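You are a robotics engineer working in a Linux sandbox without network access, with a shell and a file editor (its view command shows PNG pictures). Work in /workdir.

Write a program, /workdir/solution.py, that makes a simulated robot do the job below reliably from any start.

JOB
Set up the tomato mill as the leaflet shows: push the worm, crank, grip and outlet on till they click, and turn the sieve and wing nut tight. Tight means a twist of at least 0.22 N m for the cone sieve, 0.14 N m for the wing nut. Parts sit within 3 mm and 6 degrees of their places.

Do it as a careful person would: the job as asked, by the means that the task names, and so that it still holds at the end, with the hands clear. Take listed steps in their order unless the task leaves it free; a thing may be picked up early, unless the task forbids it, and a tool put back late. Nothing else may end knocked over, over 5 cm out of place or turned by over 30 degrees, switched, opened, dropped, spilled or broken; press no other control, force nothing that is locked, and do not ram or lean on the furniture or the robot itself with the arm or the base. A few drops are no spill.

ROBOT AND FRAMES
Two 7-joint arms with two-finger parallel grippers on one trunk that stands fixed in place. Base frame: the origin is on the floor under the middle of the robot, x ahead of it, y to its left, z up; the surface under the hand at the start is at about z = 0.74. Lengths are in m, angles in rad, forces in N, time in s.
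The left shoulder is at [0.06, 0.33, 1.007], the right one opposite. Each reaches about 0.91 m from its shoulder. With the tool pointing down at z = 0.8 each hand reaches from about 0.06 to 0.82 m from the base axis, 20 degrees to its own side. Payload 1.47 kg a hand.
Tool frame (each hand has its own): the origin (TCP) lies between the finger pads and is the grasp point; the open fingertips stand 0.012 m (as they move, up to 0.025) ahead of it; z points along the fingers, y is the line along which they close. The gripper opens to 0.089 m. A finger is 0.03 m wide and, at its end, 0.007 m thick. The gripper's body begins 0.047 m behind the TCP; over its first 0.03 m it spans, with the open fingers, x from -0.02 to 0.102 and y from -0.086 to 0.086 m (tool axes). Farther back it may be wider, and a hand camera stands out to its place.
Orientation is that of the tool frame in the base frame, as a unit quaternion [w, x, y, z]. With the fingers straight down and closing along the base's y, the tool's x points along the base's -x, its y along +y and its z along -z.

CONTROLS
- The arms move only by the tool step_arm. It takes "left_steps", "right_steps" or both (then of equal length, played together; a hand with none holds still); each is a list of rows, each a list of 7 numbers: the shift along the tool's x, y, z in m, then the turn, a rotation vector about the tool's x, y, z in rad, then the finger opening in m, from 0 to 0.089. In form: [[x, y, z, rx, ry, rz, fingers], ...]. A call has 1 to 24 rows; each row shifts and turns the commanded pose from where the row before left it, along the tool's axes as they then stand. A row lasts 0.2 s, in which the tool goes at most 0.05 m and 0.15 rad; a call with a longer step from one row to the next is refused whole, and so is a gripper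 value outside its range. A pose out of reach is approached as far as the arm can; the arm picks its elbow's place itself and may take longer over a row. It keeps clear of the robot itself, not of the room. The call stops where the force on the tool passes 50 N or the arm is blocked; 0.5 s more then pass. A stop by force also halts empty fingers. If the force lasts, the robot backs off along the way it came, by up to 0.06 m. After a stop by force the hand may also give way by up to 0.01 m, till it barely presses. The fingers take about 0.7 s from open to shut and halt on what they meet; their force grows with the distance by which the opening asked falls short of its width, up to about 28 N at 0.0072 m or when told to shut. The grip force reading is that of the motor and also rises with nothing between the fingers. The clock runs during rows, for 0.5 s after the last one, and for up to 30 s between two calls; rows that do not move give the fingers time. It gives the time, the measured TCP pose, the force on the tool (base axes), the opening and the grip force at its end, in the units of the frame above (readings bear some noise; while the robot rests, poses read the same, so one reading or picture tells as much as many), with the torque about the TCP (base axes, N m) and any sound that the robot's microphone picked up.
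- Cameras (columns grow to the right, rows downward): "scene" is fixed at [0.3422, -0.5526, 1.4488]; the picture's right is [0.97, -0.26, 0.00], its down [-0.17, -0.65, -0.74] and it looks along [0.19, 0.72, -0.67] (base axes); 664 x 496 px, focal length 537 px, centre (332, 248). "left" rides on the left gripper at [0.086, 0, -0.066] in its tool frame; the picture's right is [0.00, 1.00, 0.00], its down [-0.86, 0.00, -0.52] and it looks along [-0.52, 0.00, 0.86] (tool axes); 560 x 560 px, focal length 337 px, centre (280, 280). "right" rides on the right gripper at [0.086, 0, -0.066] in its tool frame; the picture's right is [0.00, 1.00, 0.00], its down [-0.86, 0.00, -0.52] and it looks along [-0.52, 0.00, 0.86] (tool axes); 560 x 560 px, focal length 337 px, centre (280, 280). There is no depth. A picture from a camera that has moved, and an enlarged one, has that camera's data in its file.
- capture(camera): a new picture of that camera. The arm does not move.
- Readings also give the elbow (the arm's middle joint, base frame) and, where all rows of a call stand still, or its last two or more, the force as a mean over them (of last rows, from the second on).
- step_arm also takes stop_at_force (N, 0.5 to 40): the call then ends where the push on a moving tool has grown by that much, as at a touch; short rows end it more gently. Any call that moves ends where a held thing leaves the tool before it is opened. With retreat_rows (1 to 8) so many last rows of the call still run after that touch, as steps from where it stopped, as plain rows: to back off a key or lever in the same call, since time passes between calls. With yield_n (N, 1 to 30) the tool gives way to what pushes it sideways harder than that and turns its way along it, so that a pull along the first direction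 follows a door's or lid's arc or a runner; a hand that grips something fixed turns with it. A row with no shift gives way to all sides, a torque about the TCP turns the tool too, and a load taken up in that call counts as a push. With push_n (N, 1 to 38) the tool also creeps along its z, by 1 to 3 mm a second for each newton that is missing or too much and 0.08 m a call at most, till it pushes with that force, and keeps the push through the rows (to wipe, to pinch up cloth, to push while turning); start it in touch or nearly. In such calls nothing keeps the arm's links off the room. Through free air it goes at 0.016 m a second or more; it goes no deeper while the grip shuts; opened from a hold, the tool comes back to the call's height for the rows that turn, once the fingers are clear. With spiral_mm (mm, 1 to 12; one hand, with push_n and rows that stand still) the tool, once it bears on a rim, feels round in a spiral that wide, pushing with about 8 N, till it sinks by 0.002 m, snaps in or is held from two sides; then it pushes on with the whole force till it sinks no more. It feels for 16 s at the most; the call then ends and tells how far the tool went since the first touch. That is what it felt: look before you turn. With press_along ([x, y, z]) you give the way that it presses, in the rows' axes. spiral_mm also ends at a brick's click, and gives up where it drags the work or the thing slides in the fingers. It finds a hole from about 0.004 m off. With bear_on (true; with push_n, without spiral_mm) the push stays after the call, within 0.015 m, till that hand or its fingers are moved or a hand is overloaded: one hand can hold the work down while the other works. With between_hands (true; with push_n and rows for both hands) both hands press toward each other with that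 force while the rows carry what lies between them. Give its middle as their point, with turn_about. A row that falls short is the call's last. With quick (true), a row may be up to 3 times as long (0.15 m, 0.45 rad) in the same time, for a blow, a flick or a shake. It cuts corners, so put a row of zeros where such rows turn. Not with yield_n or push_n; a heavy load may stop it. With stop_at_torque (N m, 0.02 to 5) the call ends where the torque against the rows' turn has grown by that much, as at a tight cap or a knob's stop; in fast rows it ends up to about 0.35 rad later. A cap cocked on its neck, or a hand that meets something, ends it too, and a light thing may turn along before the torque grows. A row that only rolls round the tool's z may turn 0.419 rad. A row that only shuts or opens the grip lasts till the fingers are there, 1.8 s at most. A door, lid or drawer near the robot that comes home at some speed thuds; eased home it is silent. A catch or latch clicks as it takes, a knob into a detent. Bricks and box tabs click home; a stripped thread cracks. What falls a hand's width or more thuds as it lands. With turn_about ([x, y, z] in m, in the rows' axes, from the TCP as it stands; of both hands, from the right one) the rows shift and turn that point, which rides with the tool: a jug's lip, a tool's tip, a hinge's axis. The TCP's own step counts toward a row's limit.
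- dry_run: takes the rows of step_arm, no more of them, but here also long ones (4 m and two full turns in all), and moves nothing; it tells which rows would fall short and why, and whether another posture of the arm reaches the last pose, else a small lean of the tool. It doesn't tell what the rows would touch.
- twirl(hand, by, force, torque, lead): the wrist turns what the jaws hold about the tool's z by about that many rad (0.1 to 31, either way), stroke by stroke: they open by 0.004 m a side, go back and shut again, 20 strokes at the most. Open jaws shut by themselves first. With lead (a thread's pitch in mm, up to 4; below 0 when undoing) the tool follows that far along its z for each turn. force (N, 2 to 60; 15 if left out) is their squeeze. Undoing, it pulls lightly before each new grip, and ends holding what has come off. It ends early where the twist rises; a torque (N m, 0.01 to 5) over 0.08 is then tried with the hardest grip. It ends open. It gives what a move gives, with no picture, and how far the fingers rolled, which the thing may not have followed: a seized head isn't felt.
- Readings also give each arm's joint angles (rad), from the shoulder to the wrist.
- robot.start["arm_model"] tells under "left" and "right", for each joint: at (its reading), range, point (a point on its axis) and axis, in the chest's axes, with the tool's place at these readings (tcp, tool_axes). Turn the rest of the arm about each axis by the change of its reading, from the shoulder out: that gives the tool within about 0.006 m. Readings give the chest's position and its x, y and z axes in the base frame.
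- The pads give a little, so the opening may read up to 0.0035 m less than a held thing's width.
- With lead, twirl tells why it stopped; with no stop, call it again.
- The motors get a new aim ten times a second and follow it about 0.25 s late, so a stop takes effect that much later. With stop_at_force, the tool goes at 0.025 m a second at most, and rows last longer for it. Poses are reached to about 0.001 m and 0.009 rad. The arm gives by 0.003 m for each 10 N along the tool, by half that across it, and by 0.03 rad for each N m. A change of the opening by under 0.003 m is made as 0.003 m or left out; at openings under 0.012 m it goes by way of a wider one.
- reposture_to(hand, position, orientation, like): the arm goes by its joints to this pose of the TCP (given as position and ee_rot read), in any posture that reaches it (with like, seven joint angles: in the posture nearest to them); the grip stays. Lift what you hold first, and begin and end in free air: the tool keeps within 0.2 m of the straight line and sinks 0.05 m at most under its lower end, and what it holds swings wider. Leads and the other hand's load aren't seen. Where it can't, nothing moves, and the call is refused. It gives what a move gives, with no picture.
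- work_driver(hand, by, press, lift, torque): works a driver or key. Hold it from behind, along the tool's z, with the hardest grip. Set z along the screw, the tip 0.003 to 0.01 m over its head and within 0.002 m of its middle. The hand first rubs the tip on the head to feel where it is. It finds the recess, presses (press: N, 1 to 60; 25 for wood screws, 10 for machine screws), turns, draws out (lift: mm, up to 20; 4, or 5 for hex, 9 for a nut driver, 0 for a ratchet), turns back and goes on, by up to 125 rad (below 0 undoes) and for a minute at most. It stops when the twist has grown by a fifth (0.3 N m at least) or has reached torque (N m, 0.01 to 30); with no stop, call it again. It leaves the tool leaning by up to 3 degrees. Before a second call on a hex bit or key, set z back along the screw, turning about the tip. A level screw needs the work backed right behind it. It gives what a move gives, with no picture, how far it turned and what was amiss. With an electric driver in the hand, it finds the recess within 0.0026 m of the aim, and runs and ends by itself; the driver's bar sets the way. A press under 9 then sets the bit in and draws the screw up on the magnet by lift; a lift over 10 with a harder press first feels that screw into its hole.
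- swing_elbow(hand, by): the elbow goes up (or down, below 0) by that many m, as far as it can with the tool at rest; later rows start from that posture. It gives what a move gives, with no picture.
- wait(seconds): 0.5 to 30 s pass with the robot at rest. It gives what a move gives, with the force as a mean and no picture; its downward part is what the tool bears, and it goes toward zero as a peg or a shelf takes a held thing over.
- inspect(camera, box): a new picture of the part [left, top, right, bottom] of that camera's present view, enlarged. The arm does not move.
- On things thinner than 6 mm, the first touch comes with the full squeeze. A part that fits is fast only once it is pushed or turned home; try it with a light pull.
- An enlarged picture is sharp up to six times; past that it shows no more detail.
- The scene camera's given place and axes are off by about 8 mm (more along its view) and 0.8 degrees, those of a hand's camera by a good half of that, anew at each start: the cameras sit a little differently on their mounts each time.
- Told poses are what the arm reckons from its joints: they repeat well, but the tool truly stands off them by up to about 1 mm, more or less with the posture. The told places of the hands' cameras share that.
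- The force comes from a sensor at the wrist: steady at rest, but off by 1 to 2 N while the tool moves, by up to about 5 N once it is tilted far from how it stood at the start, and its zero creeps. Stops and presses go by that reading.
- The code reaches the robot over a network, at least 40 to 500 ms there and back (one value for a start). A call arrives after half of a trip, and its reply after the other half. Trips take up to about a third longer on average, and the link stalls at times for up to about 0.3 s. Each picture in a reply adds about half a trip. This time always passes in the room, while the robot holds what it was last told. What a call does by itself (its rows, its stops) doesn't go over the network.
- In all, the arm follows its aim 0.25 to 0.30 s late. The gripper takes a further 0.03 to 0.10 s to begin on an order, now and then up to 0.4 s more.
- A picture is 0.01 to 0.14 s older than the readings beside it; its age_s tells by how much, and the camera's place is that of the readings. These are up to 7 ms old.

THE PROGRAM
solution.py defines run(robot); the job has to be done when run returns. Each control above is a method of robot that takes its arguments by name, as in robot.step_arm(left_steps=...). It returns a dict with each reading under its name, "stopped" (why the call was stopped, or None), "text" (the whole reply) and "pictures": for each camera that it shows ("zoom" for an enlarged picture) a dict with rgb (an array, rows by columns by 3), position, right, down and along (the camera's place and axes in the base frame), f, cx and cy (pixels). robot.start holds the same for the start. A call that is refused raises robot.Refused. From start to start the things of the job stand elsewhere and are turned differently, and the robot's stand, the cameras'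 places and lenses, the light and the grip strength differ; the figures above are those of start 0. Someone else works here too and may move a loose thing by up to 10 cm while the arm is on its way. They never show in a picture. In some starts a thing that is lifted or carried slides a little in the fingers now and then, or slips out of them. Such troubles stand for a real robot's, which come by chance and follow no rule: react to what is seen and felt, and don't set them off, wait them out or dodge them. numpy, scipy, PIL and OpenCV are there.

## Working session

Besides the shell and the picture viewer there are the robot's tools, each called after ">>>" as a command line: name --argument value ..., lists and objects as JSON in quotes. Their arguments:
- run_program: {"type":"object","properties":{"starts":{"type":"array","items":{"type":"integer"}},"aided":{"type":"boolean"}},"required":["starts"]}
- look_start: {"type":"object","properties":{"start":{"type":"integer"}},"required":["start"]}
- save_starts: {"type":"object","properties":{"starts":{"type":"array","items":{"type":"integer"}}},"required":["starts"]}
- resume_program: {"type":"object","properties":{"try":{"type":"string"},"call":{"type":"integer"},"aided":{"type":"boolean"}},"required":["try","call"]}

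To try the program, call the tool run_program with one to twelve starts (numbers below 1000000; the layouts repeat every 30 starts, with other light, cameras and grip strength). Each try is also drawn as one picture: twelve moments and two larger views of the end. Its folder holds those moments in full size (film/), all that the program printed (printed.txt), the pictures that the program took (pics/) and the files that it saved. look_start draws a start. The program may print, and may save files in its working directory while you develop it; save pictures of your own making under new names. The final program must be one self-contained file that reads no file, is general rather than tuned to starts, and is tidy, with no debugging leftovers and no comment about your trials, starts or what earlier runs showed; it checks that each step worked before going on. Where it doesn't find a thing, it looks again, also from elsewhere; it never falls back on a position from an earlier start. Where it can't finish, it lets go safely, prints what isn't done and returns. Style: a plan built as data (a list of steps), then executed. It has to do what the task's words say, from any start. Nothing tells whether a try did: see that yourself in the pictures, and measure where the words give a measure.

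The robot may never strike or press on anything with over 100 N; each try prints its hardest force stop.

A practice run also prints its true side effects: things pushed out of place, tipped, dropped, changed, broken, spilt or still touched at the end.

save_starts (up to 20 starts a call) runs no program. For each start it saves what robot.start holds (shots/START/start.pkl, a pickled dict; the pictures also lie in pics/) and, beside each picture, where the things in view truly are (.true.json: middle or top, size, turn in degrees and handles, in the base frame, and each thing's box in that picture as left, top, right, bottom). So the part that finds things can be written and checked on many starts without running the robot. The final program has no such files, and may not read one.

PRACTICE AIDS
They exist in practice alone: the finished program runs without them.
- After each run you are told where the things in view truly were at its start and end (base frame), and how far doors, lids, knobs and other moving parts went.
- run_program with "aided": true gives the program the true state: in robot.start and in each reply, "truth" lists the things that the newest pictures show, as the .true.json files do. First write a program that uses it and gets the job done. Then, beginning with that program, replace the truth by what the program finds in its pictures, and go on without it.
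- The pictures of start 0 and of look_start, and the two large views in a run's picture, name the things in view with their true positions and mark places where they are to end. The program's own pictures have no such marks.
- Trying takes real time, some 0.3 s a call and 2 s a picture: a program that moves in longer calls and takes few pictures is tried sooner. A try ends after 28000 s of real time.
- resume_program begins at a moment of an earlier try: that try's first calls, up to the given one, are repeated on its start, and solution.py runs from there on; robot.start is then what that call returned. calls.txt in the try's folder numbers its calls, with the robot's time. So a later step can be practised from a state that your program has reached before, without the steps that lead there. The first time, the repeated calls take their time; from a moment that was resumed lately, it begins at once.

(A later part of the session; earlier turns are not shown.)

```bash
cd /workdir && cat src/40_chain.py src/42_body.py src/44_room.py src/46_grasps.py
```

```text
# ---------------------------------------------------------------- kinematics

class Chain:
    """One arm's kinematics, worked out for many postures at a time."""

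    def __init__(self, model, chest):
        self.zero = np.array(model["at"])
        self.low, self.high = np.array(model["range"]).T
        self.points = apply(chest, model["point"])
        self.axes = unit(model["axis"]) @ chest[:3, :3].T
        self.tool = chest @ aimed(model["tcp"], model["tool_axes"][2], model["tool_axes"][0])
        self.cross = np.array([np.cross(np.eye(3), axis) for axis in self.axes])

    def links(self, q):
        """How each link has moved from the model's posture: postures by 7 by 4 by 4."""
        angle = (np.atleast_2d(q) - self.zero)[:, :, None, None]
        R = np.eye(3) + np.sin(angle) * self.cross + (1 - np.cos(angle)) * (self.cross @ self.cross)
        T = np.zeros(R.shape[:2] + (4, 4))
        T[..., :3, :3], T[..., 3, 3] = R, 1
        T[..., :3, 3] = self.points - (R @ self.points[:, :, None])[..., 0]
        for joint in range(1, 7):
            T[:, joint] = T[:, joint - 1] @ T[:, joint]
        return T

    def tcp(self, q):
        return self.links(q)[:, 6] @ self.tool

    def jacobian(self, q):
        T = self.links(q)
        tool = T[:, 6] @ self.tool
        axes = (T[..., :3, :3] @ self.axes[:, :, None])[..., 0]
        points = (T[..., :3, :3] @ self.points[:, :, None])[..., 0] + T[..., :3, 3]
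        columns = np.concatenate([np.cross(axes, tool[:, None, :3, 3] - points), 0.3 * axes], 2)
        return tool, columns.transpose(0, 2, 1)

    def solve(self, goal, q, rounds):
        """Draws postures toward their goals with the least motion; tells which got there."""
        q = np.array(np.atleast_2d(q), float)
        for left in range(rounds, -1, -1):
            tool, J = self.jacobian(q)
            spin = np.cross(tool[:, :3, :3], goal[..., :3, :3], axis=-2).sum(-1) / 2
            error = np.concatenate([goal[..., :3, 3] - tool[:, :3, 3], 0.3 * spin], 1)
            size = np.linalg.norm(error, axis=1)
            if not left or (size < 1e-5).all():
                return q, (size < 5e-4) & ((tool * goal)[:, :3, :3].sum((1, 2)) > 2)
            damping = (1e-6 + 0.05 * size ** 2)[:, None, None] * np.eye(6)
            Jt = J.transpose(0, 2, 1)
            step = (Jt @ np.linalg.solve(J @ Jt + damping, error[..., None]))[..., 0]
            q += step / np.maximum(1, np.abs(step).max(1, keepdims=True) / 0.6)

    def slack(self, q):
        """How far the postures are from the nearest end of a joint's range."""
        return np.minimum(q - self.low, self.high - q).min(-1)


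# The left arm as strings of balls: link, then (x, y, z, radius) in mm from the shoulder with all joints
# at zero. The right arm is its mirror image.
ARM_BALLS = (
    (0, ((0, 0, -220, 56), (0, 0, 0, 56))),
    (1, ((0, -70, 0, 52), (0, -92, 85, 40), (0, -5, 185, 52))),
    (2, ((0, 0, 205, 50), (52, 0, 293, 54))),
    (3, ((52, 40, 293, 48), (52, 88, 293, 48), (-25, 90, 370, 44), (-25, 0, 385, 46), (-25, 0, 470, 43))),
    (4, ((-25, 8, 490, 42), (-25, 88, 560, 30), (-25, 78, 635, 42))),
    (5, ((-25, 40, 635, 42), (-25, 0, 635, 44), (-101, 0, 632, 48), (-101, 0, 725, 39))),
)


def beads(knots):
    """Balls in m, strung closely through the given (x, y, z, radius) knots in mm."""
    knots = np.array(knots, float)
    runs = [np.linspace(a, b, int(np.linalg.norm((b - a)[:3]) / min(a[3], b[3])) + 1, endpoint=False)
            for a, b in zip(knots, knots[1:])]
    return np.concatenate(runs + [knots[-1:]]) * MM


@functools.lru_cache(maxsize=None)
def hand_balls(gap):
    """The gripper at an opening, with its camera, as balls in the tool's frame."""
    y, z = gap / 2 / MM, fingertip(gap) / MM
    knee = np.interp(gap, (0, 0.04, OPEN), (45, 62, 80)), np.interp(gap, (0, 0.04, OPEN), (-46, -52, -70))
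    strings = [((33, 0, -115, 7), (81, 0, -83, 7)), ((86, 0, -82, 21),)]
    for s in (1, -1):
        strings += [((x, s * (y + 3.5), z - 4, 4.2), (x, s * (y + 3.5), z - 38, 4.2)) for x in (-12, 12)]
        strings += [((-8, s * (y + 3.5), z - 4, 4), (8, s * (y + 3.5), z - 4, 4)),
                    ((0, s * (y + 7.5), z - 15, 7.5), (0, s * (y + 7.5), z - 40, 7.5)),
                    ((-7, s * (y + 12), z - 48, 10), (7, s * (y + 12), z - 48, 10)),
                    ((0, s * (y + 14), z - 52, 11), (0, s * knee[0], knee[1], 11), (0, s * 40, -90, 11)),
                    ((0, s * 32, -67, 24), (0, s * 24, -100, 32), (0, s * 16, -135, 36)),
                    ((0, s * 10, -67, 23),), ((0, s * 42, -160, 14),),
                    ((-40, s * 9, -89, 15), (-40, s * 9, -107, 15))]
    return np.concatenate([beads(knots) for knots in strings])


def spread_out(T, points):
    """The points carried by each of many poses."""
    return points @ np.swapaxes(T[..., :3, :3], -1, -2) + T[..., None, :3, 3]


def crowding(clearance, ample):
    """The cost of a clearance: none when it is ample, endless when nothing is left of it."""
    return np.where(clearance > 0, np.maximum(1 - clearance / ample, 0) ** 2, np.inf)


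class Arm(Chain):
    """An arm with its bulk, and a stock of postures over the counter from which to solve for others."""

    def __init__(self, hand, model, chest):
        super().__init__(model, chest)
        mirror = (1, 1 if hand == "left" else -1, 1)
        upright = self.links(np.zeros(7))[0]
        balls = [(link, apply(inverse(upright[link]), self.points[0] + ball[:3] * mirror), ball[3])
                 for link, knots in ARM_BALLS for ball in beads(knots)]
        self.outer = slice(sum(link == 0 for link, _, _ in balls) + 1, len(balls))
        balls += [(6, apply(self.tool, ball[:3]), ball[3]) for ball in hand_balls(OPEN) if ball[3] > 0.02]
        self.link, self.centres, self.radii = (np.array(column) for column in zip(*balls))
        self.pairs = np.nonzero(self.link[:, None] + 3 <= self.link)
        q = np.random.default_rng(0).uniform((-2.6, -1.7, -2.6, 0.3, -2.4, -0.6, 0), (2.6, 1.7, 2.6, 2.9, 2.4, 2.8, 0),
                                             (60000, 7))
        tool = self.tcp(q)
        x, y, z = tool[:, :3, 3].T
        useful = (x > 0.1) & (abs(y) < 0.8) & (z > TABLE - 0.05) & (z < TABLE + 0.5) & (tool[:, 2, 2] < 0.3)
        self.stock, self.stock_tools = q[useful], tool[useful]
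        self.index = cKDTree(self.key(self.stock_tools))

    @staticmethod
    def key(tool):
        return np.concatenate([tool[:, :3, 3] - 0.2 * tool[:, :3, 2], 0.25 * tool[:, :3, 2]], 1)

    def postures(self, goals, each=12):
        """Postures that reach the goals, and the number of the goal for each."""
        near = self.index.query(self.key(goals), each)[1].ravel()
        goal = np.repeat(np.arange(len(goals)), each)
        q, tool = self.stock[near], self.stock_tools[near]
        roll = np.arctan2(*[(tool[:, :3, k] * goals[goal, :3, 0]).sum(1) for k in (1, 0)])
        q[:, 6] = roll * np.sign(self.axes[6] @ self.tool[:3, 2])
        q, reached = self.solve(goals[goal], q, 8)
        q[:, ::2] = (q[:, ::2] + np.pi) % (2 * np.pi) - np.pi
        good = reached & (self.slack(q) > 0.1)
        return q[good], goal[good]

    def bulk(self, q):
        """The centres of the arm's balls in each posture."""
        T = self.links(q)[:, self.link]
        return (T[..., :3, :3] @ self.centres[:, :, None])[..., 0] + T[..., :3, 3]

    def clearance(self, q, room):
        """How far each posture's links are from the room and from each other."""
        centres = self.bulk(q)
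        first, second = self.pairs
        own = np.linalg.norm(centres[:, first] - centres[:, second], axis=2) - self.radii[first] - self.radii[second]
        return np.minimum(own.min(1), room.clearance(centres[:, self.outer], self.radii[self.outer]) - 0.005)

    def strain(self, q):
        """The cost of postures near a joint's end or near a stretched or folded arm."""
        J = self.jacobian(q)[1]
        agility = np.sqrt(np.maximum(np.linalg.eigvalsh(J @ J.transpose(0, 2, 1))[:, 0], 0))
        return crowding(self.slack(q) - 0.1, 0.35) + 2 * crowding(agility - 0.03, 0.06)


# ---------------------------------------------------------------- keeping clear

# What stands round the bolted mill, as boxes in mm in its frame.
SURROUNDINGS = MM * np.array([
    [(-2000, 480, -900), (2000, 900, 2000)],    # side wall
    [(390, -2000, -900), (900, 2000, 2000)],    # back wall
    [(-130, -350, -130), (100, -250, -105)],    # foot of the stave rack
    [(-121, -328, -130), (75, -260, -12)],      # its staves
    [(-260, -900, -130), (-160, -234, -95)],    # small parts of the grape press
    [(-125, -900, -130), (140, -410, -30)],     # its tray
    [(-30, -600, -130), (60, -500, 200)],       # its spindle
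    [(115, -900, -130), (330, -290, 140)],      # its leaflet
])
WORKTOP = MM * np.array([(-305, -240), (200, 470)])
FAR = 0.04


def bounds(points):
    return np.float32([points.min(0), points.max(0)])


class Room:
    """What one arm must keep clear of: counter, surroundings, things as (shape, pose), and balls."""

    def __init__(self, mill, floor, things, balls=()):
        self.mill, self.floor, self.balls = mill, floor, balls
        self.boxes = np.float32(SURROUNDINGS + mill[:3, 3])
        self.things = [(shape, inverse(T), bounds(apply(T, shape.corners))) for shape, T in things]

    def clearance(self, centres, radii, counter=True):
        """The least clearance in each row of balls, up to FAR. Large balls stand for rougher shapes."""
        radii = np.broadcast_to(np.float32(radii + 0.2 * np.maximum(radii - 0.008, 0)), centres.shape[:-1]).ravel()
        points = centres.reshape(-1, 3)
        columns = np.ascontiguousarray(points.T, np.float32)
        free = np.minimum(columns[2] - radii - (self.floor if counter else 0), FAR)

        def outside(box):
            return np.sqrt(sum(np.maximum(np.maximum(low - column, column - high), 0) ** 2
                               for column, low, high in zip(columns, *box))) - radii

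        for box in self.boxes:
            free = np.minimum(free, outside(box))
        for shape, to_shape, box in self.things:
            near = np.flatnonzero(outside(box) < free)
            free[near] = np.minimum(free[near], shape.distance(apply(to_shape, points[near])) - radii[near])
        if len(self.balls):
            near = np.flatnonzero(outside(bounds(self.balls[:, :3])) - 0.08 < free)
            distance = (cdist(points[near], self.balls[:, :3]) - self.balls[:, 3]).min(1)
            free[near] = np.minimum(free[near], distance - radii[near] - 0.015)
        return free.reshape(centres.shape[:-1]).min(-1, initial=FAR)

    def apart_from_things(self, balls):
        return min((shape.distance(apply(to_shape, balls[:, :3])) - balls[:, 3]).min() for shape, to_shape, _ in self.things)

    def around(self, poses, balls, counter=True):
        """The clearance of balls carried by each pose."""
        return self.clearance(spread_out(poses, balls[:, :3]), balls[:, 3], counter)


def follow(arm, room, ways, now):
    """For each way (a row of tool poses) the cost of the best posture in which to begin it, and that posture."""
    costs, best = np.full(len(ways), np.inf), np.zeros((len(ways), 7))
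    if not len(ways):
        return costs, best
    first, way = arm.postures(ways[:, 0])
    habit = 0.03 * ((first - now) ** 2) @ (0.5, 1, 0.5, 1, 1, 1, 0.3) + 0.02 * first ** 2 @ (1, 3, 1, 0, 2, 0, 0)
    q, worst = first, np.zeros(len(first))
    for k in range(ways.shape[1]):
        q, reached = arm.solve(ways[way, k], q, 4)
        worst = np.maximum(worst, arm.strain(q) + 2 * crowding(arm.clearance(q, room), 0.035))
        alive = reached & np.isfinite(worst)
        first, way, habit, q, worst = (values[alive] for values in (first, way, habit, q, worst))
    order = np.argsort(-(habit + worst))
    costs[way[order]], best[way[order]] = (habit + worst)[order], first[order]
    return costs, best


def route(arm, room, start, goal, balls, laden):
    """Postures through which the joints can go straight from start to goal; None if there are none.

    The balls ride with the tool. A laden hand stays low and over the counter where it can.
    """
    rng = np.random.default_rng(1)
    ends = np.array([start, goal])
    end_tools = arm.tcp(ends)

    def clearance(q):
        return np.stack([arm.clearance(q, room) + 0.01, room.around(arm.tcp(q), balls)], 1)

    at_ends = np.minimum(clearance(ends) - 0.001, 0.7 * clearance(ends))

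    def free(q):
        away = np.linalg.norm(q[:, None] - ends, axis=2)[..., None]
        return (clearance(q) > np.minimum(0.02, (at_ends + 0.02 * np.maximum(away - 0.05, 0)).min(1))).all(1)

    def toll(q):
        x, _, z = (arm.tcp(q)[:, :3, 3] - room.mill[:3, 3]).T
        risk = 20 * np.maximum(WORKTOP[0, 0] + 0.05 - x, 0) + 6 * np.maximum(z - 0.05, 0)
        return np.mean(risk if laden else 6 * np.maximum(0.05 - z, 0))

    for count in (60, 240, 700):
        base = rng.choice([0, 1, 0.5, 0.3, 0.7], count, p=[0.3, 0.3, 0.2, 0.1, 0.1])[:, None] * (goal - start) + start
        size = rng.uniform(0.2, 1 + count / 400, (count, 1))
        tools = arm.tcp(base)
        tools[:, :3, 3] += size * (rng.normal((-0.03, 0, 0.1), 0.07, (count, 3)) - 0.05 * tools[:, :3, 2])
        nodes = arm.solve(tools, base, 6)[0] + size * rng.normal(0, 0.05 + count / 2500, (count, 7))
        nodes = np.concatenate([ends, nodes[(arm.slack(nodes) > 0.15) & np.isfinite(arm.strain(nodes)) & free(nodes)]])
        lengths = np.linalg.norm((nodes[:, None] - nodes) * (0.7, 1, 0.7, 1, 0.7, 0.7, 0.3), axis=2) + 0.3
        checked = set()
        while len(checked) < 2 * count:
            total, before = dijkstra(lengths, indices=0, return_predecessors=True)
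            if not np.isfinite(total[1]):
                break
            path = [1]
            while path[-1]:
                path.append(before[path[-1]])
            untried = [leg for leg in zip(path, path[1:]) if frozenset(leg) not in checked]
            if not untried:
                return nodes[path[-2::-1]]
            a, b = untried[0]
            checked.add(frozenset((a, b)))
            q = np.linspace(nodes[a], nodes[b], int(lengths[a, b] / 0.04))[1:-1]
            clear = free(q[::5]).all() and free(q).all()
            lengths[a, b] = lengths[b, a] = lengths[a, b] * (1 + toll(q)) if clear else np.inf
    return None


# ---------------------------------------------------------------- grasps

@dataclass(eq=False)
class Grasp:
    tool: np.ndarray    # the tool's pose in the part's frame
    width: float        # what the fingers read when they hold it
    opening: float      # how wide they are when they come and go
    cost: float = 0.0


def pinches(width, low, high, tilts, floor=-1000, past=None, frame=np.eye(4), spare=16, cost=0.0):
    """Grasps that close along a frame's y on its z axis between low and high (mm).

    The tool leans from that axis by each of the tilts (degrees), with its camera on either side. The
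    fingers stay above floor, and reach no farther than past beyond the axis.
    """
    tip = fingertip(width * MM) / MM
    pad = np.array([(x, 0, tip - z) for x in np.linspace(-14, 14, 15) for z in np.linspace(1.5, 22.5, 15)])
    corners = np.array([(x, 0, tip - z) for x in (-12, 12) for z in (4, 36)])
    grasps = []
    for tilt in np.radians(tilts):
        T = turn(Y * (np.pi + tilt))
        spots = apply(T, pad)
        rise = max((low + high) / 2 - spots[:, 2].mean(), floor + 4 - apply(T, corners)[:, 2].min())
        touching = spots[(spots[:, 2] + rise > low) & (spots[:, 2] + rise < high)]
        aside = -touching[:, 0].mean()
        if past is not None:
            aside = max(aside, 4 - past - apply(T, corners)[:, 0].min())
        T = frame @ shift(aside * MM, 0, rise * MM) @ T
        grasps += [Grasp(T @ turn(Z * roll), width * MM, (width + spare) * MM, cost) for roll in (0, np.pi)]
    return grasps


def presses(top, gap, tilts):
    """Poses in which the corners of the fingers, gap apart, touch a part's end at the height top (mm)."""
    grasps = []
    for tilt in np.radians(tilts):
        T = turn(Y * (np.pi + tilt))
        corner = apply(T, (-0.012, 0, fingertip(gap * MM) - 0.00455))
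        T = pose(Z * (top + 4) * MM - corner) @ T
        grasps += [Grasp(T @ turn(Z * roll), gap * MM, gap * MM, 0.2 * tilt) for roll in (0, np.pi)]
    return grasps


def rim(x, y, outward):
    """The frame for pinching a wall that stands at (x, y) in mm."""
    return aimed((x * MM, y * MM, 0), Z, np.cross(outward, Z))


def degrees(first, last, step=15):
    return np.arange(first, last + 1, step)


ALONG_ARM = aimed((0, 0, 0.012), X, Y)
GRASPS = {
    WORM: pinches(40, 97, 127, [90], past=12),
    BUSH: pinches(28, 0, 10, degrees(0, 50, 10), floor=1.8),
    CRANK: (pinches(8, 35, 60, np.r_[degrees(-135, -45), degrees(45, 135)], past=10.3, frame=ALONG_ARM)
            + pinches(25, 0, 20, degrees(-90, 45), floor=2)),
    NUT: pinches(20, 0, 14, degrees(-50, 50, 10), floor=3),
    GRIP: pinches(25, 31, 51, degrees(0, 90)) + pinches(25, 31, 51, degrees(45, 105), past=10.3, cost=0.1),
    SIEVE: pinches(44, 30, 55, degrees(30, 105), floor=30),
    OUTLET: pinches(42, 20, 38, degrees(0, 135)),
    HOPPER: pinches(5, 58, 76, degrees(-30, 30), floor=59, frame=rim(0, 59, Y)),
    PUSHER: pinches(28, 91, 107, degrees(0, 90)) + pinches(28, 91, 107, degrees(45, 90), past=11.5, cost=0.1),
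    DISH: [grasp for frame in (rim(40, 22, X), rim(40, -22, X), rim(0, 55, Y))
           for grasp in pinches(4, 14, 36, degrees(-60, 60), floor=10, frame=frame)],
    CUP: pinches(56, 30, 46, degrees(0, 75)) + pinches(7, 28, 46, degrees(-30, 30), frame=rim(0, 24, Y), cost=0.7),
}
# For parts that are on the mill: grasps to lead them on, poses to press them home, grasps to turn them.
LEADING = {**GRASPS, WORM: pinches(38.5, 155, 185, [90], past=12), CRANK: pinches(25, 0, 20, degrees(30, 90), floor=2)
           + pinches(25, 0, 20, degrees(-90, -30), floor=2)}
PRESSING = {WORM: presses(233, 0, (35, 50, 65)), CRANK: presses(20, 11, (35, 45, 55, 70)),
            GRIP: presses(57, 0, (75, 85)), OUTLET: presses(38, 31, (50, 65, 80))}
TURNING = {NUT: pinches(20, 6, 24, (40, 45, 50), floor=2, spare=36)[1::2],
           SIEVE: pinches(59.4, 0, 12, (60, 75, 90), floor=0, past=14, spare=12)}


def spins(part, count=24):
    """The moves about its own axis that leave a part as it was."""
    count = part.sides or count
    return np.array([turn(Z * 2 * np.pi * k / count) for k in range(count)])
```

```bash
cd /workdir && cat src/50_rig.py src/55_bench.py src/60_look.py
```

```text
# ---------------------------------------------------------------- the robot

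class Setback(Exception):
    """Something did not go as planned; the step may be tried again."""


class Rig:
    """The robot's controls in terms of poses, with the newest readings."""

    def __init__(self, robot):
        self.robot, self.readings = robot, dict(robot.start)
        chest = pose(robot.start["chest position"], np.array(robot.start["chest axes"]).T)
        self.arms = {hand: Arm(hand, robot.start["arm_model"][hand], chest) for hand in HANDS}
        self.eyes = {hand: Eye(robot.start["pictures"][hand]) for hand in HANDS}
        self.asked = dict.fromkeys(HANDS, OPEN)
        self.trim = dict.fromkeys(HANDS, np.eye(4))
        self.clicked = False    # whether the last sound of a push fit was one that took

    def call(self, control, **arguments):
        try:
            reply = getattr(self.robot, control)(**arguments)
        except self.robot.Refused as refusal:
            raise Setback(f"{control} was refused: {refusal}") from None
        self.readings.update(reply)
        for sound in re.findall("snap|click|pop", str(reply.get("heard"))):
            self.clicked = sound != "pop"
        return reply

    def joints(self, hand):
        return np.array(self.readings[hand + "_joint angles"])

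    def gap(self, hand):
        return round(float(np.clip(self.readings[hand + "_finger_gap"], 0, OPEN)), 4)

    def force(self, hand):
        return np.array(self.readings[hand + "_contact_force"])

    def torque(self, hand):
        return np.array(self.readings[hand + "_wrist_torque"])

    def told(self, hand):
        rotation = Rotation.from_quat(np.roll(self.readings[hand + "_ee_rot"], -1)).as_matrix()
        return pose(self.readings[hand + "_position"], rotation)

    def tool(self, hand):
        return self.trim[hand] @ self.told(hand)

    def rest(self):
        return self.call("wait", seconds=0.5)

    def rows(self, hand, steps, **options):
        rows = [[*map(float, step), float(self.asked[hand])] for step in steps]
        return self.call("step_arm", **{hand + "_steps": rows}, **options)

    def glide(self, hand, *goals, pace=0.02, spin=0.1, **options):
        """Moves the tool straight through the goals, by pace (m) and spin (rad) a row at most."""
        poses = [self.tool(hand)]
        for goal in goals:
            poses += between(poses[-1], goal, pace, spin)
        steps = [untwist(inverse(a) @ b) for a, b in zip(poses, poses[1:])]
        for first in range(0, len(steps), 24):
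            reply = self.rows(hand, steps[first:first + 24], **options)
            if reply["stopped"]:
                break
        return reply

    def arrive(self, hand, goal, **options):
        """Glides to a goal in free air, and makes up for what the arm falls short; tells if it got there."""
        for _ in range(3):
            distance, angle = apart(self.tool(hand), goal)
            if distance < 0.6 * MM and angle < 0.012:
                break
            self.glide(hand, goal, **options)
        distance, angle = apart(self.tool(hand), goal)
        return distance < 2.5 * MM and angle < 0.04

    def push(self, hand, direction, force, rows, **options):
        """Bears along a direction with a force for the time of some rows."""
        along = self.tool(hand)[:3, :3].T @ direction
        return self.rows(hand, [np.zeros(6)] * rows, push_n=force, press_along=along.tolist(), **options)

    def twisting(self, hand, T):
        """The torque on the tool about the z axis of a pose."""
        return (self.torque(hand) + np.cross(self.tool(hand)[:3, 3] - T[:3, 3], self.force(hand))) @ T[:3, 2]

    def grip(self, hand, opening):
        self.asked[hand] = min(max(opening, 0.0), OPEN)
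        return self.rows(hand, [np.zeros(6)])

    def swing(self, hand, q):
        """Goes straight by the joints to a posture, in legs over which the tool's path bends little."""
        arm, now = self.arms[hand], self.joints(hand)
        places = arm.tcp(np.linspace(now, q, 21))[:, :3, 3]
        bend = np.linalg.norm(places - np.linspace(places[0], places[-1], 21), axis=1).max()
        if bend > 0.15 or places[:, 2].min() < places[[0, -1], 2].min() - 0.035:
            reply = self.swing(hand, (now + q) / 2)
            return reply if reply["stopped"] else self.swing(hand, q)
        goal = arm.tcp(q)[0]
        quaternion = np.roll(Rotation.from_matrix(goal[:3, :3]).as_quat(), 1)
        return self.call("reposture_to", hand=hand, position=(goal[:3, 3] - self.eyes[hand].offset).tolist(),
                         orientation=quaternion.tolist(), like=q.tolist())

    def picture(self, hand, point=None, radius=None):
        """The hand camera's whole view, or the part of it round a point; None if the point is out of view."""
        eye = self.eyes[hand]
        if point is None:
            picture = self.call("capture", camera=hand)["pictures"][hand]
        else:
            x, y, z = apply(inverse(self.tool(hand) @ eye.mount), point)
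            middle = np.array([x, y]) / max(z, 0.01) * eye.f + eye.centre
            half = int(np.clip(radius / max(z, 0.01) * eye.f, eye.size / 12, eye.size / 2))
            if (np.abs(middle - eye.size / 2) > (eye.size + half) / 2).any():
                return None
            left, top = np.clip(middle - half, 0, eye.size - 2 * half).astype(int).tolist()
            reply = self.call("inspect", camera=hand, box=[left, top, left + 2 * half, top + 2 * half])
            picture = reply["pictures"]["zoom"]
        view = View(picture, eye, self.gap(hand))
        self.trim[hand] = view.tool @ inverse(self.told(hand))
        return view


# ---------------------------------------------------------------- the bench: what stands where

def other(hand):
    return HANDS[1 - HANDS.index(hand)]


def load_balls(part, T=np.eye(4)):
    """A part as small balls, in the frame in which T gives its pose."""
    points = apply(T, part.shape.skin[::len(part.shape.skin) // 250 + 1])
    return np.c_[points, np.full(len(points), 0.002)]


def swept(poses, balls):
    """The balls as each of the poses carries them, in one list."""
    return np.c_[spread_out(poses, balls[:, :3]).reshape(-1, 3), np.tile(balls[:, 3], len(poses))]


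def viewpoints(target, distance, azimuths, elevations):
    """Camera poses that look at the target from the given directions (degrees), rolled every way."""
    poses = []
    for azimuth, elevation in np.radians(list(itertools.product(azimuths, elevations))):
        out = np.array([np.cos(azimuth) * np.cos(elevation), np.sin(azimuth) * np.cos(elevation), np.sin(elevation)])
        level = aimed(target + distance * out, -out, (-np.sin(azimuth), np.cos(azimuth), 0))
        poses += [level @ turn(Z * roll) for roll in np.radians(degrees(0, 330, 30))]
    return np.array(poses)


class Bench:
    """Knows where the mill and its parts are, and moves the arms among them."""

    def __init__(self, rig):
        self.rig = rig
        self.mill = None
        self.floor = TABLE + 0.12   # the arms stay above this until the parts are found
        self.fixtures = []          # (shape, pose) of the mill, the leaflet and the worm's rest
        self.poses = {}             # of the parts that no hand holds
        self.held = {}              # for a hand, its part and the part's pose in the tool's frame
        self.mounted = []           # the parts that are on the mill or in their places
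        self.homes = {}             # for a hand, the posture in which it waits

    def things(self, *but):
        return self.fixtures + [(part.shape, T) for part, T in self.poses.items() if part not in but]

    def loose(self, *but):
        return [part for part in self.poses if part not in self.mounted and part not in but]

    def carried(self, hand):
        """The hand with its load, as balls in the tool's frame."""
        balls = hand_balls(self.rig.gap(hand))
        return np.concatenate([balls, load_balls(*self.held[hand])]) if hand in self.held else balls

    def room(self, things, beside=None, posture=None):
        """The room with the given things in it, and with the arm named by beside, as it is or in a posture."""
        if beside is None:
            return Room(self.mill, self.floor, things)
        arm, q = self.rig.arms[beside], self.rig.joints(beside) if posture is None else posture
        balls = np.concatenate([np.c_[arm.bulk(q)[0], arm.radii], swept(arm.tcp(q), self.carried(beside)[::2])])
        return Room(self.mill, self.floor, things, balls)

    def travel(self, hand, q, make_way=True):
        """Takes an arm to a posture. The other arm is parked first if it is in the way."""
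        rig, arm = self.rig, self.rig.arms[hand]
        if np.abs(rig.joints(hand) - q).max() < 0.03:
            return
        if make_way and self.in_the_way(hand, np.linspace(rig.joints(hand), q, 8)[1:]):
            self.park(other(hand))
        path = route(arm, self.room(self.things(), other(hand)), rig.joints(hand), q, self.carried(hand),
                     hand in self.held)
        if path is None:
            raise Setback(f"the {hand} arm finds no free way")
        for posture in path:
            reply = rig.swing(hand, posture)
            if reply["stopped"]:
                raise Setback(f"the {hand} arm stopped on its way: {reply['stopped']}")
        rig.rest()

    def in_the_way(self, hand, q):
        """Whether the other arm is near this one in any of the postures."""
        arm, second = self.rig.arms[hand], self.rig.arms[other(hand)]
        bulk = np.concatenate([*arm.bulk(q), arm.tcp(q)[:, :3, 3]])
        beside = np.concatenate([*second.bulk(self.rig.joints(other(hand))), [self.rig.tool(other(hand))[:3, 3]]])
        return cdist(bulk, beside).min() < 0.2

    def home(self, hand):
        """The posture in which an arm waits at its side and overlooks the counter."""
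        if hand not in self.homes:
            y = self.mill[1, 3] + (0.34 if hand == "left" else -0.36)
            x = min(0.3, self.mill[0, 3] - 0.25)
            middle = apply(self.mill, (-0.08, 0.2 if hand == "left" else 0, -AXIS_HEIGHT))
            cameras = [aimed((x, y, z), middle - (x, y, z), X) @ turn(Z * roll)
                       for z in (1.17, 1.22) for roll in np.radians(degrees(0, 330, 30))]
            self.homes[hand] = self.handiest(hand, np.array(cameras) @ inverse(CAMERA), 0.0, self.room(self.fixtures))
        return self.homes[hand]

    def park(self, hand):
        if apart(self.rig.tool(hand), self.rig.arms[hand].tcp(self.home(hand))[0])[0] > 0.02:
            self.travel(hand, self.home(hand), make_way=False)

    def handiest(self, hand, tools, costs, room):
        """The posture for the handiest of the tool poses."""
        costs = costs + crowding(room.around(tools, self.carried(hand)) - 0.015, 0.025)
        fitting = np.isfinite(costs)
        reach, q = follow(self.rig.arms[hand], room, tools[fitting, None], self.rig.joints(hand))
        if not np.isfinite(reach).any():
            raise Setback(f"the {hand} hand cannot get where it is needed")
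        return q[np.argmin(costs[fitting] + reach)]

    def look_from(self, hand, cameras, costs=0.0):
        tools = cameras @ inverse(self.rig.eyes[hand].mount)
        self.travel(hand, self.handiest(hand, tools, costs, self.room(self.things())))


# ---------------------------------------------------------------- looking

SURE = 0.42     # the score from which a close picture counts as showing a part


class Lookout(Bench):
    """Finds the mill and the parts with the hand cameras."""

    def survey(self):
        rig = self.rig
        views = [View(rig.readings["pictures"][hand], rig.eyes[hand], rig.gap(hand)) for hand in HANDS]
        self.find_mill(views)
        close = []
        for hand, azimuths in (("right", (255, 185)), ("left", (105, 175))):
            for azimuth in azimuths:
                cameras = viewpoints(self.mill[:3, 3], 0.26, (azimuth - 10, azimuth + 10), (45, 55))
                rolled = cameras[:, :3, 0] @ rig.tool(hand)[:3, 1]
                self.look_from(hand, cameras, np.abs(rolled))
                close += [rig.picture(hand), rig.picture(hand, self.mill[:3, 3], 0.075)]
        views = [self.overview(hand, -0.09, y) for hand, y in zip(HANDS, (0.27, -0.08))]
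        self.mill = calibrate(list(rig.eyes.values()), close + views, self.mill, (4, 2, 1, 0.7))
        self.fixtures[0] = MILL, self.mill
        hunches = [self.spot(part, views + close[::4], HANDS, usual=True) for part in PARTS]
        for part, hunch in zip(PARTS, hunches):
            if part not in self.poses:
                self.search(part, hunch)
        worm = self.poses[WORM]
        self.fixtures.append((WORM_REST, aimed((*apply(worm, 0.1055 * Z)[:2], TABLE), Z, worm[:3, 2])))
        self.floor = TABLE

    def find_mill(self, views):
        """Finds the mill and its leaflet. If the pictures don't show the mill, the hands turn for others."""
        rig = self.rig
        for _ in range(4):
            fits = [settle(views, MILL, guess, (0.01, 0.01, 0.001, 1e-4, 1e-4, 0.01), (12, 8, 6, 4, 3, 2), play=0.005)
                    for view in views
                    for guess in sweep([Chart(view, ())], MILL, [shift(z=TABLE + AXIS_HEIGHT)],
                                       ((0.35, -0.4), (0.9, 0.6)), count=2)]
            mill, support = max(fits, key=lambda entry: entry[1], default=(None, 0))
            if support > 0.32:
                break
            for hand in HANDS:
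                rig.glide(hand, rig.tool(hand) @ turn(0.5 * Z * np.sign(rig.joints(hand)[6])))
            views = [rig.picture(hand) for hand in HANDS]
        else:
            raise Setback("the mill is nowhere to be seen")
        self.mill = calibrate(list(rig.eyes.values()), views, mill, (14, 10, 7, 5, 3, 2, 1))
        self.fixtures = [(MILL, self.mill)]
        guesses = sweep([Chart(view, self.fixtures) for view in views], LEAFLET,
                        [shift(z=TABLE) @ turn(Z * yaw) for yaw in np.arange(-0.15, 0.16, 0.015)],
                        self.mill[:2, 3] + ((0.07, -0.1), (0.24, 0.25)), count=6)
        fits = [settle(views, LEAFLET, guess, (0.01, 0.01, 0.001, 1e-4, 0.01, 0.05), (10, 6, 4, 2), self.fixtures)
                for guess in guesses]
        self.fixtures += [(LEAFLET, T) for T, _ in sorted(fits, key=lambda entry: -entry[1])[:1]]

    def overview(self, hand, x, y):
        """A picture of the counter from high above a place, given in the mill's frame."""
        self.look_from(hand, viewpoints(apply(self.mill, (x, y, -AXIS_HEIGHT)), 0.42, (180,), (70, 80, 90)),
                       np.repeat((0.4, 0.1, 0), 12))
        return self.rig.picture(hand)

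    def close_look(self, hand, part, guess):
        """Fits a resting part in an enlarged picture; gives its score and pose."""
        view = self.rig.picture(hand, apply(guess, part.shape.middle), part.shape.radius + 0.015)
        if view is None:
            return 0.0, guess
        return examine([view], part, guess, self.things(part), (4, 2.5, 1.5, 1, 0.7))

    def spot(self, part, views, hands, usual):
        """Seeks the part in pictures, and notes it if one of the hands confirms it; gives its likeliest place."""
        found = candidates(views, part, self.things(part), self.mill[:2, 3] + WORKTOP, usual)
        for score, guess in found:
            for hand in sorted(hands, key=lambda hand: apart(self.rig.tool(hand), guess)[0]) * bool(score > 0.2):
                close_score, T = self.close_look(hand, part, guess)
                if close_score > SURE:
                    self.poses[part] = T
                    return T[:3, 3]
        return found[0][1][:3, 3] if found else None

    def search(self, part, near=None):
        """Looks for a part from several places, first near the given point."""
        self.poses.pop(part, None)
        places = [(-0.15, -0.08), (-0.15, 0.25), (0.06, -0.1), (0.06, 0.2), (-0.2, 0.08), (0.0, 0.35)]
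        if near is not None:
            x, y, _ = apply(inverse(self.mill), near)
            first = np.clip((x, y), (-0.2, -0.15), (0.04, 0.33))
            places = [first] + sorted(places, key=lambda place: np.linalg.norm(place - first))
        for x, y in places:
            hand = "left" if self.mill[1, 3] + y > 0.1 else "right"
            try:
                view = self.overview(hand, x, y)
            except Setback:
                continue
            for usual in (True, False):
                self.spot(part, [view], [hand], usual)
                if part in self.poses:
                    return
        raise Setback(f"the {part.name} is nowhere to be seen")

    def in_sight(self, hand, part, T):
        """The share of a part at T that a hand's camera has in plain view."""
        rig, eye = self.rig, self.rig.eyes[hand]
        camera = rig.tool(hand) @ eye.mount
        gripper = [(shape(rig.gap(hand)), rig.tool(hand)) for shape in (fingers, knuckles)]
        loads = [(load.shape, rig.tool(holder) @ inside) for holder, (load, inside) in self.held.items()]
        cover = np.concatenate([shape.front(inverse(camera) @ at) for shape, at in gripper + loads + self.things(part)])
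        dots = apply(inverse(camera) @ T, part.shape.dots)
        framed = np.abs(dots[:, :2]).max(1) * eye.f < dots[:, 2] * (eye.size / 2 - 10)
        balls = np.concatenate([np.c_[arm.bulk(rig.joints(name))[0], arm.radii][(arm.link < 6) | (name != hand)]
                                for name, arm in rig.arms.items()]
                               + [swept(rig.tool(other(hand))[None], hand_balls(rig.gap(other(hand))))])
        centres = apply(inverse(camera), balls[:, :3])
        along = np.clip(dots @ centres.T / (dots ** 2).sum(1, keepdims=True), 0, 1)
        behind_arm = (np.linalg.norm(along[..., None] * dots[:, None] - centres, axis=2) < balls[:, 3] + 0.012).any(1)
        return np.mean(framed & ~behind_arm & ~hidden(dots, cover))

    def glance(self, hand):
        """Checks the loose parts that a hand's camera sees, and seeks any that are gone; tells if one has moved."""
        shown = [part for part in self.loose() if self.in_sight(hand, part, self.poses[part]) > 0.7]
        view, moved, gone = self.rig.picture(hand) if shown else None, False, {}
        for part in shown:
            was = self.poses[part]
            T, support = settle([view], part.shape, was, freedom(part, was), (3, 2), self.things(part), 150)
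            if support > 0.5 and apart(T, was)[0] < 0.004:
                continue
            score, T = self.close_look(hand, part, was)
            if score < SURE - 0.1:
                gone[part] = self.poses.pop(part)[:3, 3]
            elif apart(T, was)[0] > 0.006:
                self.poses[part], moved = T, True
        for part, place in gone.items():
            self.search(part, place)
        return moved or bool(gone)
```

```bash
cd /workdir && cat src/70_carry.py
```

```text
# ---------------------------------------------------------------- laying out ways

HOVER = 0.06    # the hand comes to a part, and leaves it, straight over this distance
LIFT = 0.04
AHEAD = 0.012   # a part is lined up this far before it meets its place


def backed(*distances):
    """Moves of the tool against its z. A move is a pair: one in the room, then one in the tool's frame."""
    return [(np.eye(4), shift(z=-distance)) for distance in distances]


def drawn(direction, *distances):
    return [(pose(direction * distance), np.eye(4)) for distance in distances]


def screwed(T, *angles):
    """Moves round the z axis of a pose, the way that tightens a thread."""
    return [(T @ turn(-Z * angle) @ inverse(T), np.eye(4)) for angle in angles]


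def staged(tools, moves):
    return np.stack([outer @ tools @ inner for outer, inner in moves], -3)


@dataclass
class Berths:
    """Poses any one of which will do for a part, what each costs, and how far the part is led to it."""
    poses: np.ndarray
    costs: np.ndarray = 0.0
    run_up: np.ndarray = None


@dataclass
class Way:
    """Tool poses for one hand to go through, for a part at place, with the posture in which to begin."""
    cost: float = np.inf
    hand: str = None
    grasp: Grasp = None
    place: np.ndarray = None
    tools: np.ndarray = None
    posture: np.ndarray = None


def total(ways):
    return sum(way.cost for way in ways)


def wake(part, place, run_up):
    """The balls through which a part passes on its way to a place; the crank swings when it is let go."""
    poses = [pose(run_up * share) @ place for share in (0, 0.5, 1)]
    if part is CRANK and abs(run_up[2]) < MM:
        poses += [aimed(place[:3, 3] - 0.005 * Y, place[:3, 2], (np.sin(angle), 0, -np.cos(angle)))
                  for angle in np.radians(degrees(-80, 80, 10))]
    return swept(np.array(poses), load_balls(part))


class Planner(Lookout):
    """Lays out ways for the hands, without moving them."""

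    def rooms(self, hand, without):
        """The rooms that count for a way: firm things, things that could be pushed, and all of them."""
        firm = [(shape, T) for shape, T in self.things(*without, *self.loose()) if shape is not LEAFLET]
        light = [(shape, T) for shape, T in self.things(*without, *self.mounted) if shape not in (MILL, WORM_REST)]
        return self.room(firm), self.room(light), self.room(firm + light, other(hand), self.home(other(hand)))

    def way(self, hand, rooms, grasp, berths, moves):
        """The handiest way to lead a grasp through the moves, with its part in one of the berths."""
        (firm, light, whole), balls = rooms, hand_balls(grasp.opening)
        tools = staged(berths.poses @ grasp.tool, moves)
        costs = np.where(tools[:, :, 2, 2].max(1) < 0.25, berths.costs + grasp.cost / 2, np.inf)
        free = np.isfinite(costs)
        costs[free] += 0.5 * crowding(firm.around(tools[free], balls).min(1) - 0.0005, 0.012)
        free = np.isfinite(costs)
        costs[free] += 2 * crowding(light.around(tools[free], balls, counter=False).min(1) - 0.003, 0.02)
        free = np.flatnonzero(np.isfinite(costs))
        reach, q = follow(self.rig.arms[hand], whole, tools[free], self.rig.joints(hand))
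        if not np.isfinite(reach).any():
            return Way()
        best = np.argmin(costs[free] + reach)
        return Way(costs[free[best]] + reach[best], hand, grasp, berths.poses[free[best]], tools[free[best]], q[best])

    def best_way(self, grasps, berths, moves, without):
        rooms = {hand: self.rooms(hand, without) for hand in HANDS}
        return min((self.way(hand, rooms[hand], grasp, berths, moves) for hand in HANDS for grasp in grasps),
                   key=lambda way: way.cost)

    def unblocked(self, part, berths, without):
        """The berths, with a cost added where loose parts stand in the part's own path."""
        room = self.room([(each.shape, self.poses[each]) for each in self.loose(*without)])
        paths = np.array([wake(part, place, berths.run_up) for place in berths.poses])
        clearance = room.clearance(paths[..., :3], paths[0, :, 3], counter=False)
        return Berths(berths.poses, berths.costs + 2 * crowding(clearance - 0.003, 0.015), berths.run_up)

    def placing(self, hand, rooms, grasp, berths):
        moves = drawn(berths.run_up, 1, 0.5) + backed(0, HOVER / 2, HOVER)
        return self.way(hand, rooms, grasp, berths, moves)

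    def handling(self, part, sources, berths, without=()):
        """The two handiest ways by which to take the part from one of the sources and put it in a berth."""
        best, without = (Way(), Way()), (part, *without)
        berths = self.unblocked(part, berths, without)
        for hand in sorted(HANDS, reverse=bool(sources.poses[0, 1, 3] + berths.poses[0, 1, 3] < 0.1)):
            rooms = self.rooms(hand, without)
            for grasp in GRASPS[part]:
                put = self.placing(hand, rooms, grasp, berths)
                if put.cost < total(best):
                    take = self.way(hand, rooms, grasp, sources, backed(HOVER, HOVER / 2, 0) + drawn(Z, LIFT))
                    best = min(best, (take, put), key=total)
        return best

    def bulk_of(self, ways):
        """The balls through which hand and arm pass on the ways."""
        return np.concatenate([balls for way in ways for arm in [self.rig.arms[way.hand]] for balls in
                               (swept(way.tools, hand_balls(way.grasp.opening)), np.c_[arm.bulk(way.posture)[0], arm.radii])])

    def free_spots(self, part, keep_clear=np.zeros((0, 4))):
        """Berths on the counter with room round them, away from the mill and from the given balls."""
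        rest = resting(part, part.ups[0])
        body = apply(rest, part.shape.corners)
        offsets = np.array(list(itertools.product(np.arange(-0.25, 0.11, 0.02), np.arange(-0.18, 0.41, 0.02))))
        spots = offsets + self.mill[:2, 3]
        taken = np.concatenate([apply(T, shape.skin[::len(shape.skin) // 400 + 1]) for shape, T in self.things(part)])
        radius = np.linalg.norm(body[:, :2], axis=1).max()
        space = cKDTree(taken[:, :2]).query(spots)[0] - radius
        inside = np.minimum(offsets - WORKTOP[0], WORKTOP[1] - offsets).min(1) - radius
        low = keep_clear[keep_clear[:, 2] - keep_clear[:, 3] < body[:, 2].max() + 0.03]
        spared = (cdist(spots, low[:, :2]) - low[:, 3]).min(1, initial=1.0) - radius
        from_work = np.hypot(offsets[:, 0], offsets[:, 1] - np.clip(offsets[:, 1], -0.2, 0.22))
        costs = (2 * crowding(space - 0.012, 0.09) + crowding(inside - 0.015, 0.07) + 2 * crowding(spared - 0.01, 0.04)
                 + 4 * np.maximum(0.2 - from_work, 0) + 0.5 * np.linalg.norm(spots - (0.45, 0.1), axis=1))
        chosen = []
        for number in np.argsort(costs):
            if len(chosen) < 6 and all(np.linalg.norm(spots[number] - spots[k]) > 0.07 for k in chosen):
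                chosen.append(number)
        poses = [shift(*spots[k]) @ turn(Z * yaw) @ rest for k in chosen for yaw in np.radians(degrees(0, 330, 30))]
        return Berths(np.array(poses), np.repeat(costs[chosen], 12), 2 * AHEAD * Z)


# ---------------------------------------------------------------- picking and carrying

class Carrier(Planner):
    """Picks parts up, carries them and leads them to their places."""

    def holder(self, part):
        return next((hand for hand, (load, _) in self.held.items() if load is part), None)

    def lying(self, part):
        """The berths that stand for the part as it lies now."""
        return Berths(self.poses[part] @ spins(part))

    def make_room(self, part, lay_out, also=lambda ways: np.zeros((0, 4))):
        """The ways that lay_out gives, after loose parts that cramp them have been set aside."""
        ways = lay_out(())
        for _ in range(4):
            if total(ways) < 1.3 * len(ways):
                break
            ideal = lay_out(self.loose(part))
            if not total(ideal) + 1.5 < total(ways):
                break
            balls = np.concatenate([self.bulk_of(ideal), also(ideal)])
            near = {each: self.room([(each.shape, self.poses[each])]).apart_from_things(balls) for each in self.loose(part)}
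            if not any(self.set_aside(each, balls) for each in sorted(near, key=near.get) if near[each] < 0.025):
                break
            ways = lay_out(())
        return ways

    def set_aside(self, part, keep_clear=np.zeros((0, 4)), spots=None):
        """Moves a loose part to a free spot; tells whether there was a way to."""
        spots = spots or self.free_spots(part, keep_clear)
        take, put = self.handling(part, self.lying(part), spots)
        if not np.isfinite(total((take, put))):
            return False
        self.pick(part, take)
        self.put_down(take.hand, spots)
        return True

    def fetch(self, part, berths):
        """Takes the part up so that it can go to one of the berths, by way of a free spot if need be."""
        for _ in range(3):
            take, put = self.make_room(part, lambda without: self.handling(part, self.lying(part), berths, without),
                                       lambda ways: wake(part, ways[1].place, berths.run_up))
            if total((take, put)) > 4:
                spots = self.free_spots(part)
                onward = self.make_room(part, lambda without: self.handling(part, spots, berths, without))
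                if total(onward) + 1.5 < total((take, put)):
                    spot = Berths(onward[0].place @ spins(part), 0.0, spots.run_up)
                    if self.set_aside(part, spots=spot) or not np.isfinite(take.cost) and self.set_aside(part):
                        continue
            if np.isfinite(total((take, put))):
                self.pick(part, take)
                return take.hand
            break
        raise Setback(f"no hand can bring the {part.name} to its place")

    def begin(self, way):
        """Takes a hand to the first pose of a way, with the other one out of it."""
        self.park(other(way.hand))
        if way.hand not in self.held and self.rig.gap(way.hand) > way.grasp.opening + 0.003:
            self.rig.grip(way.hand, way.grasp.opening)
        self.travel(way.hand, way.posture, make_way=False)
        if way.hand not in self.held and self.rig.gap(way.hand) < way.grasp.opening - 0.002:
            self.rig.grip(way.hand, way.grasp.opening)

    def reach_in(self, hand, tool):
        """Leads the open fingers straight to a pose; where they meet something, they come back."""
        rig, outside = self.rig, tool @ shift(z=-HOVER)
        rig.glide(hand, tool @ shift(z=-0.8 * HOVER))
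        if rig.glide(hand, tool, stop_at_force=5)["stopped"] and apart(rig.tool(hand), tool)[0] > 0.003:
            rig.glide(hand, outside)
            raise Setback(f"the {hand} fingers met something")
        rig.arrive(hand, tool)

    def seize(self, part, way, T):
        """Closes a hand on the part, which has been seen at T."""
        rig, hand = self.rig, way.hand
        hold = inverse(self.poses[part]) @ way.place @ way.grasp.tool
        self.poses[part] = T
        self.reach_in(hand, T @ hold)
        rig.grip(hand, 0)
        if not 0.3 * way.grasp.width < rig.gap(hand) or abs(rig.gap(hand) - way.grasp.width) > 0.006:
            rig.grip(hand, way.grasp.opening)
            rig.glide(hand, T @ hold @ shift(z=-HOVER))
            raise Setback(f"the fingers did not close on the {part.name}")
        del self.poses[part]
        self.held[hand] = part, inverse(hold)

    def pick(self, part, way):
        rig, hand, was = self.rig, way.hand, self.poses[part]
        self.begin(way)
        score, T = self.close_look(hand, part, was)
        if score < SURE - 0.1:
            self.search(part, was[:3, 3])
        if score < SURE - 0.1 or self.glance(hand) or self.glance(other(hand)):
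            raise Setback("a part has been moved")
        self.seize(part, way, T)
        rig.glide(hand, shift(z=LIFT) @ rig.tool(hand), pace=0.008)
        self.look_at_load(hand)

    def still_held(self, hand):
        """Makes sure that the load has not left the fingers."""
        if self.rig.gap(hand) < 1.2 * MM:
            raise Setback(f"the {self.held[hand][0].name} left the fingers")

    def look_at_load(self, hand):
        """Measures how the part sits in the fingers; gives the share of its edges that bear that out."""
        rig, (part, T) = self.rig, self.held[hand]
        view = rig.picture(hand, apply(rig.tool(hand) @ T, part.shape.middle), part.shape.radius + 0.008)
        view = view or rig.picture(hand)
        self.still_held(hand)
        to_camera, pads = inverse(view.eye.mount), shift(z=fingertip(view.gap) - 0.012)

        def slipped(x):
            return pads @ twist(x) @ inverse(pads) @ T

        sight = Sight(view, part.shape, lambda x: to_camera @ slipped(x), view.cover(self.things()))
        x, support = fit([sight], (0.001, 0.0005, 0.001, 0.02, 0.05, 0.02), (2, 1.2, 0.8, 0.6))
        for start in itertools.product((0, -0.005, 0.005), [0], (0, 0.005), [0], (0, -0.2, 0.2), [0]):
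            if support > 0.6:
                break
            wider, more = fit([sight], (0.005, 0.0005, 0.005, 0.03, 0.2, 0.03), (5, 3, 2, 1, 0.6), start)
            if more > support + 0.08:
                x, support = wider, more
        self.held[hand] = part, slipped(x)
        return support

    def load(self, hand):
        """The pose of the part that a hand holds."""
        return self.rig.tool(hand) @ self.held[hand][1]

    def line_up(self, hand, berths):
        """Carries the load to the run-up to one of the berths; gives that berth, or None if none can be reached."""
        rig = self.rig
        for _ in range(3):
            part, T = self.held[hand]
            grasp = Grasp(inverse(T), rig.gap(hand), min(rig.gap(hand) + 0.012, OPEN))
            way = self.placing(hand, self.rooms(hand, ()), grasp, self.unblocked(part, berths, ()))
            if not np.isfinite(way.cost):
                break
            self.begin(way)
            self.look_at_load(hand)
            distance, angle = apart(inverse(T), inverse(self.held[hand][1]))
            if distance + 0.1 * angle < 0.006:
                rig.arrive(hand, pose(berths.run_up - unit(berths.run_up) * AHEAD / 2) @ way.place
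                           @ inverse(self.held[hand][1]))
                return way.place
        return None

    def slide(self, hand, place, direction, slack, feel=True):
        """Leads the load along a direction till it bears at most slack short of a place; tells if it got there."""
        rig = self.rig

        def left():
            return (place[:3, 3] - self.load(hand)[:3, 3]) @ direction

        for _ in range(4):
            goal = pose(direction * (left() + 0.003)) @ rig.tool(hand)
            rig.glide(hand, goal, pace=0.002, stop_at_force=4)
            self.still_held(hand)
            if left() > slack and feel:
                rig.push(hand, direction, 6, 2, spiral_mm=3)
                self.still_held(hand)
            if left() <= slack:
                return True
        return False

    def let_go(self, hand, spare=0.012):
        """Opens the fingers and draws the hand straight back."""
        rig, part = self.rig, self.held[hand][0]
        self.poses[part] = self.load(hand)
        del self.held[hand]
        rig.grip(hand, rig.gap(hand) + spare)
        rig.glide(hand, rig.tool(hand) @ shift(z=-HOVER), pace=0.012)

    def put_down(self, hand, spots):
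        """Sets the load on the counter in one of the spots."""
        part = self.held[hand][0]
        place = self.line_up(hand, spots)
        if place is None:
            raise Setback(f"there is no spot on which to set the {part.name}")
        if not self.slide(hand, place, -Z, 0.003, feel=False):
            self.rig.glide(hand, shift(z=LIFT) @ self.rig.tool(hand))
            raise Setback(f"the {part.name} did not come down on the counter")
        self.let_go(hand)
        score, T = self.close_look(hand, part, place)
        self.poses[part] = T
        if score < SURE - 0.1:
            self.search(part, place[:3, 3])
```

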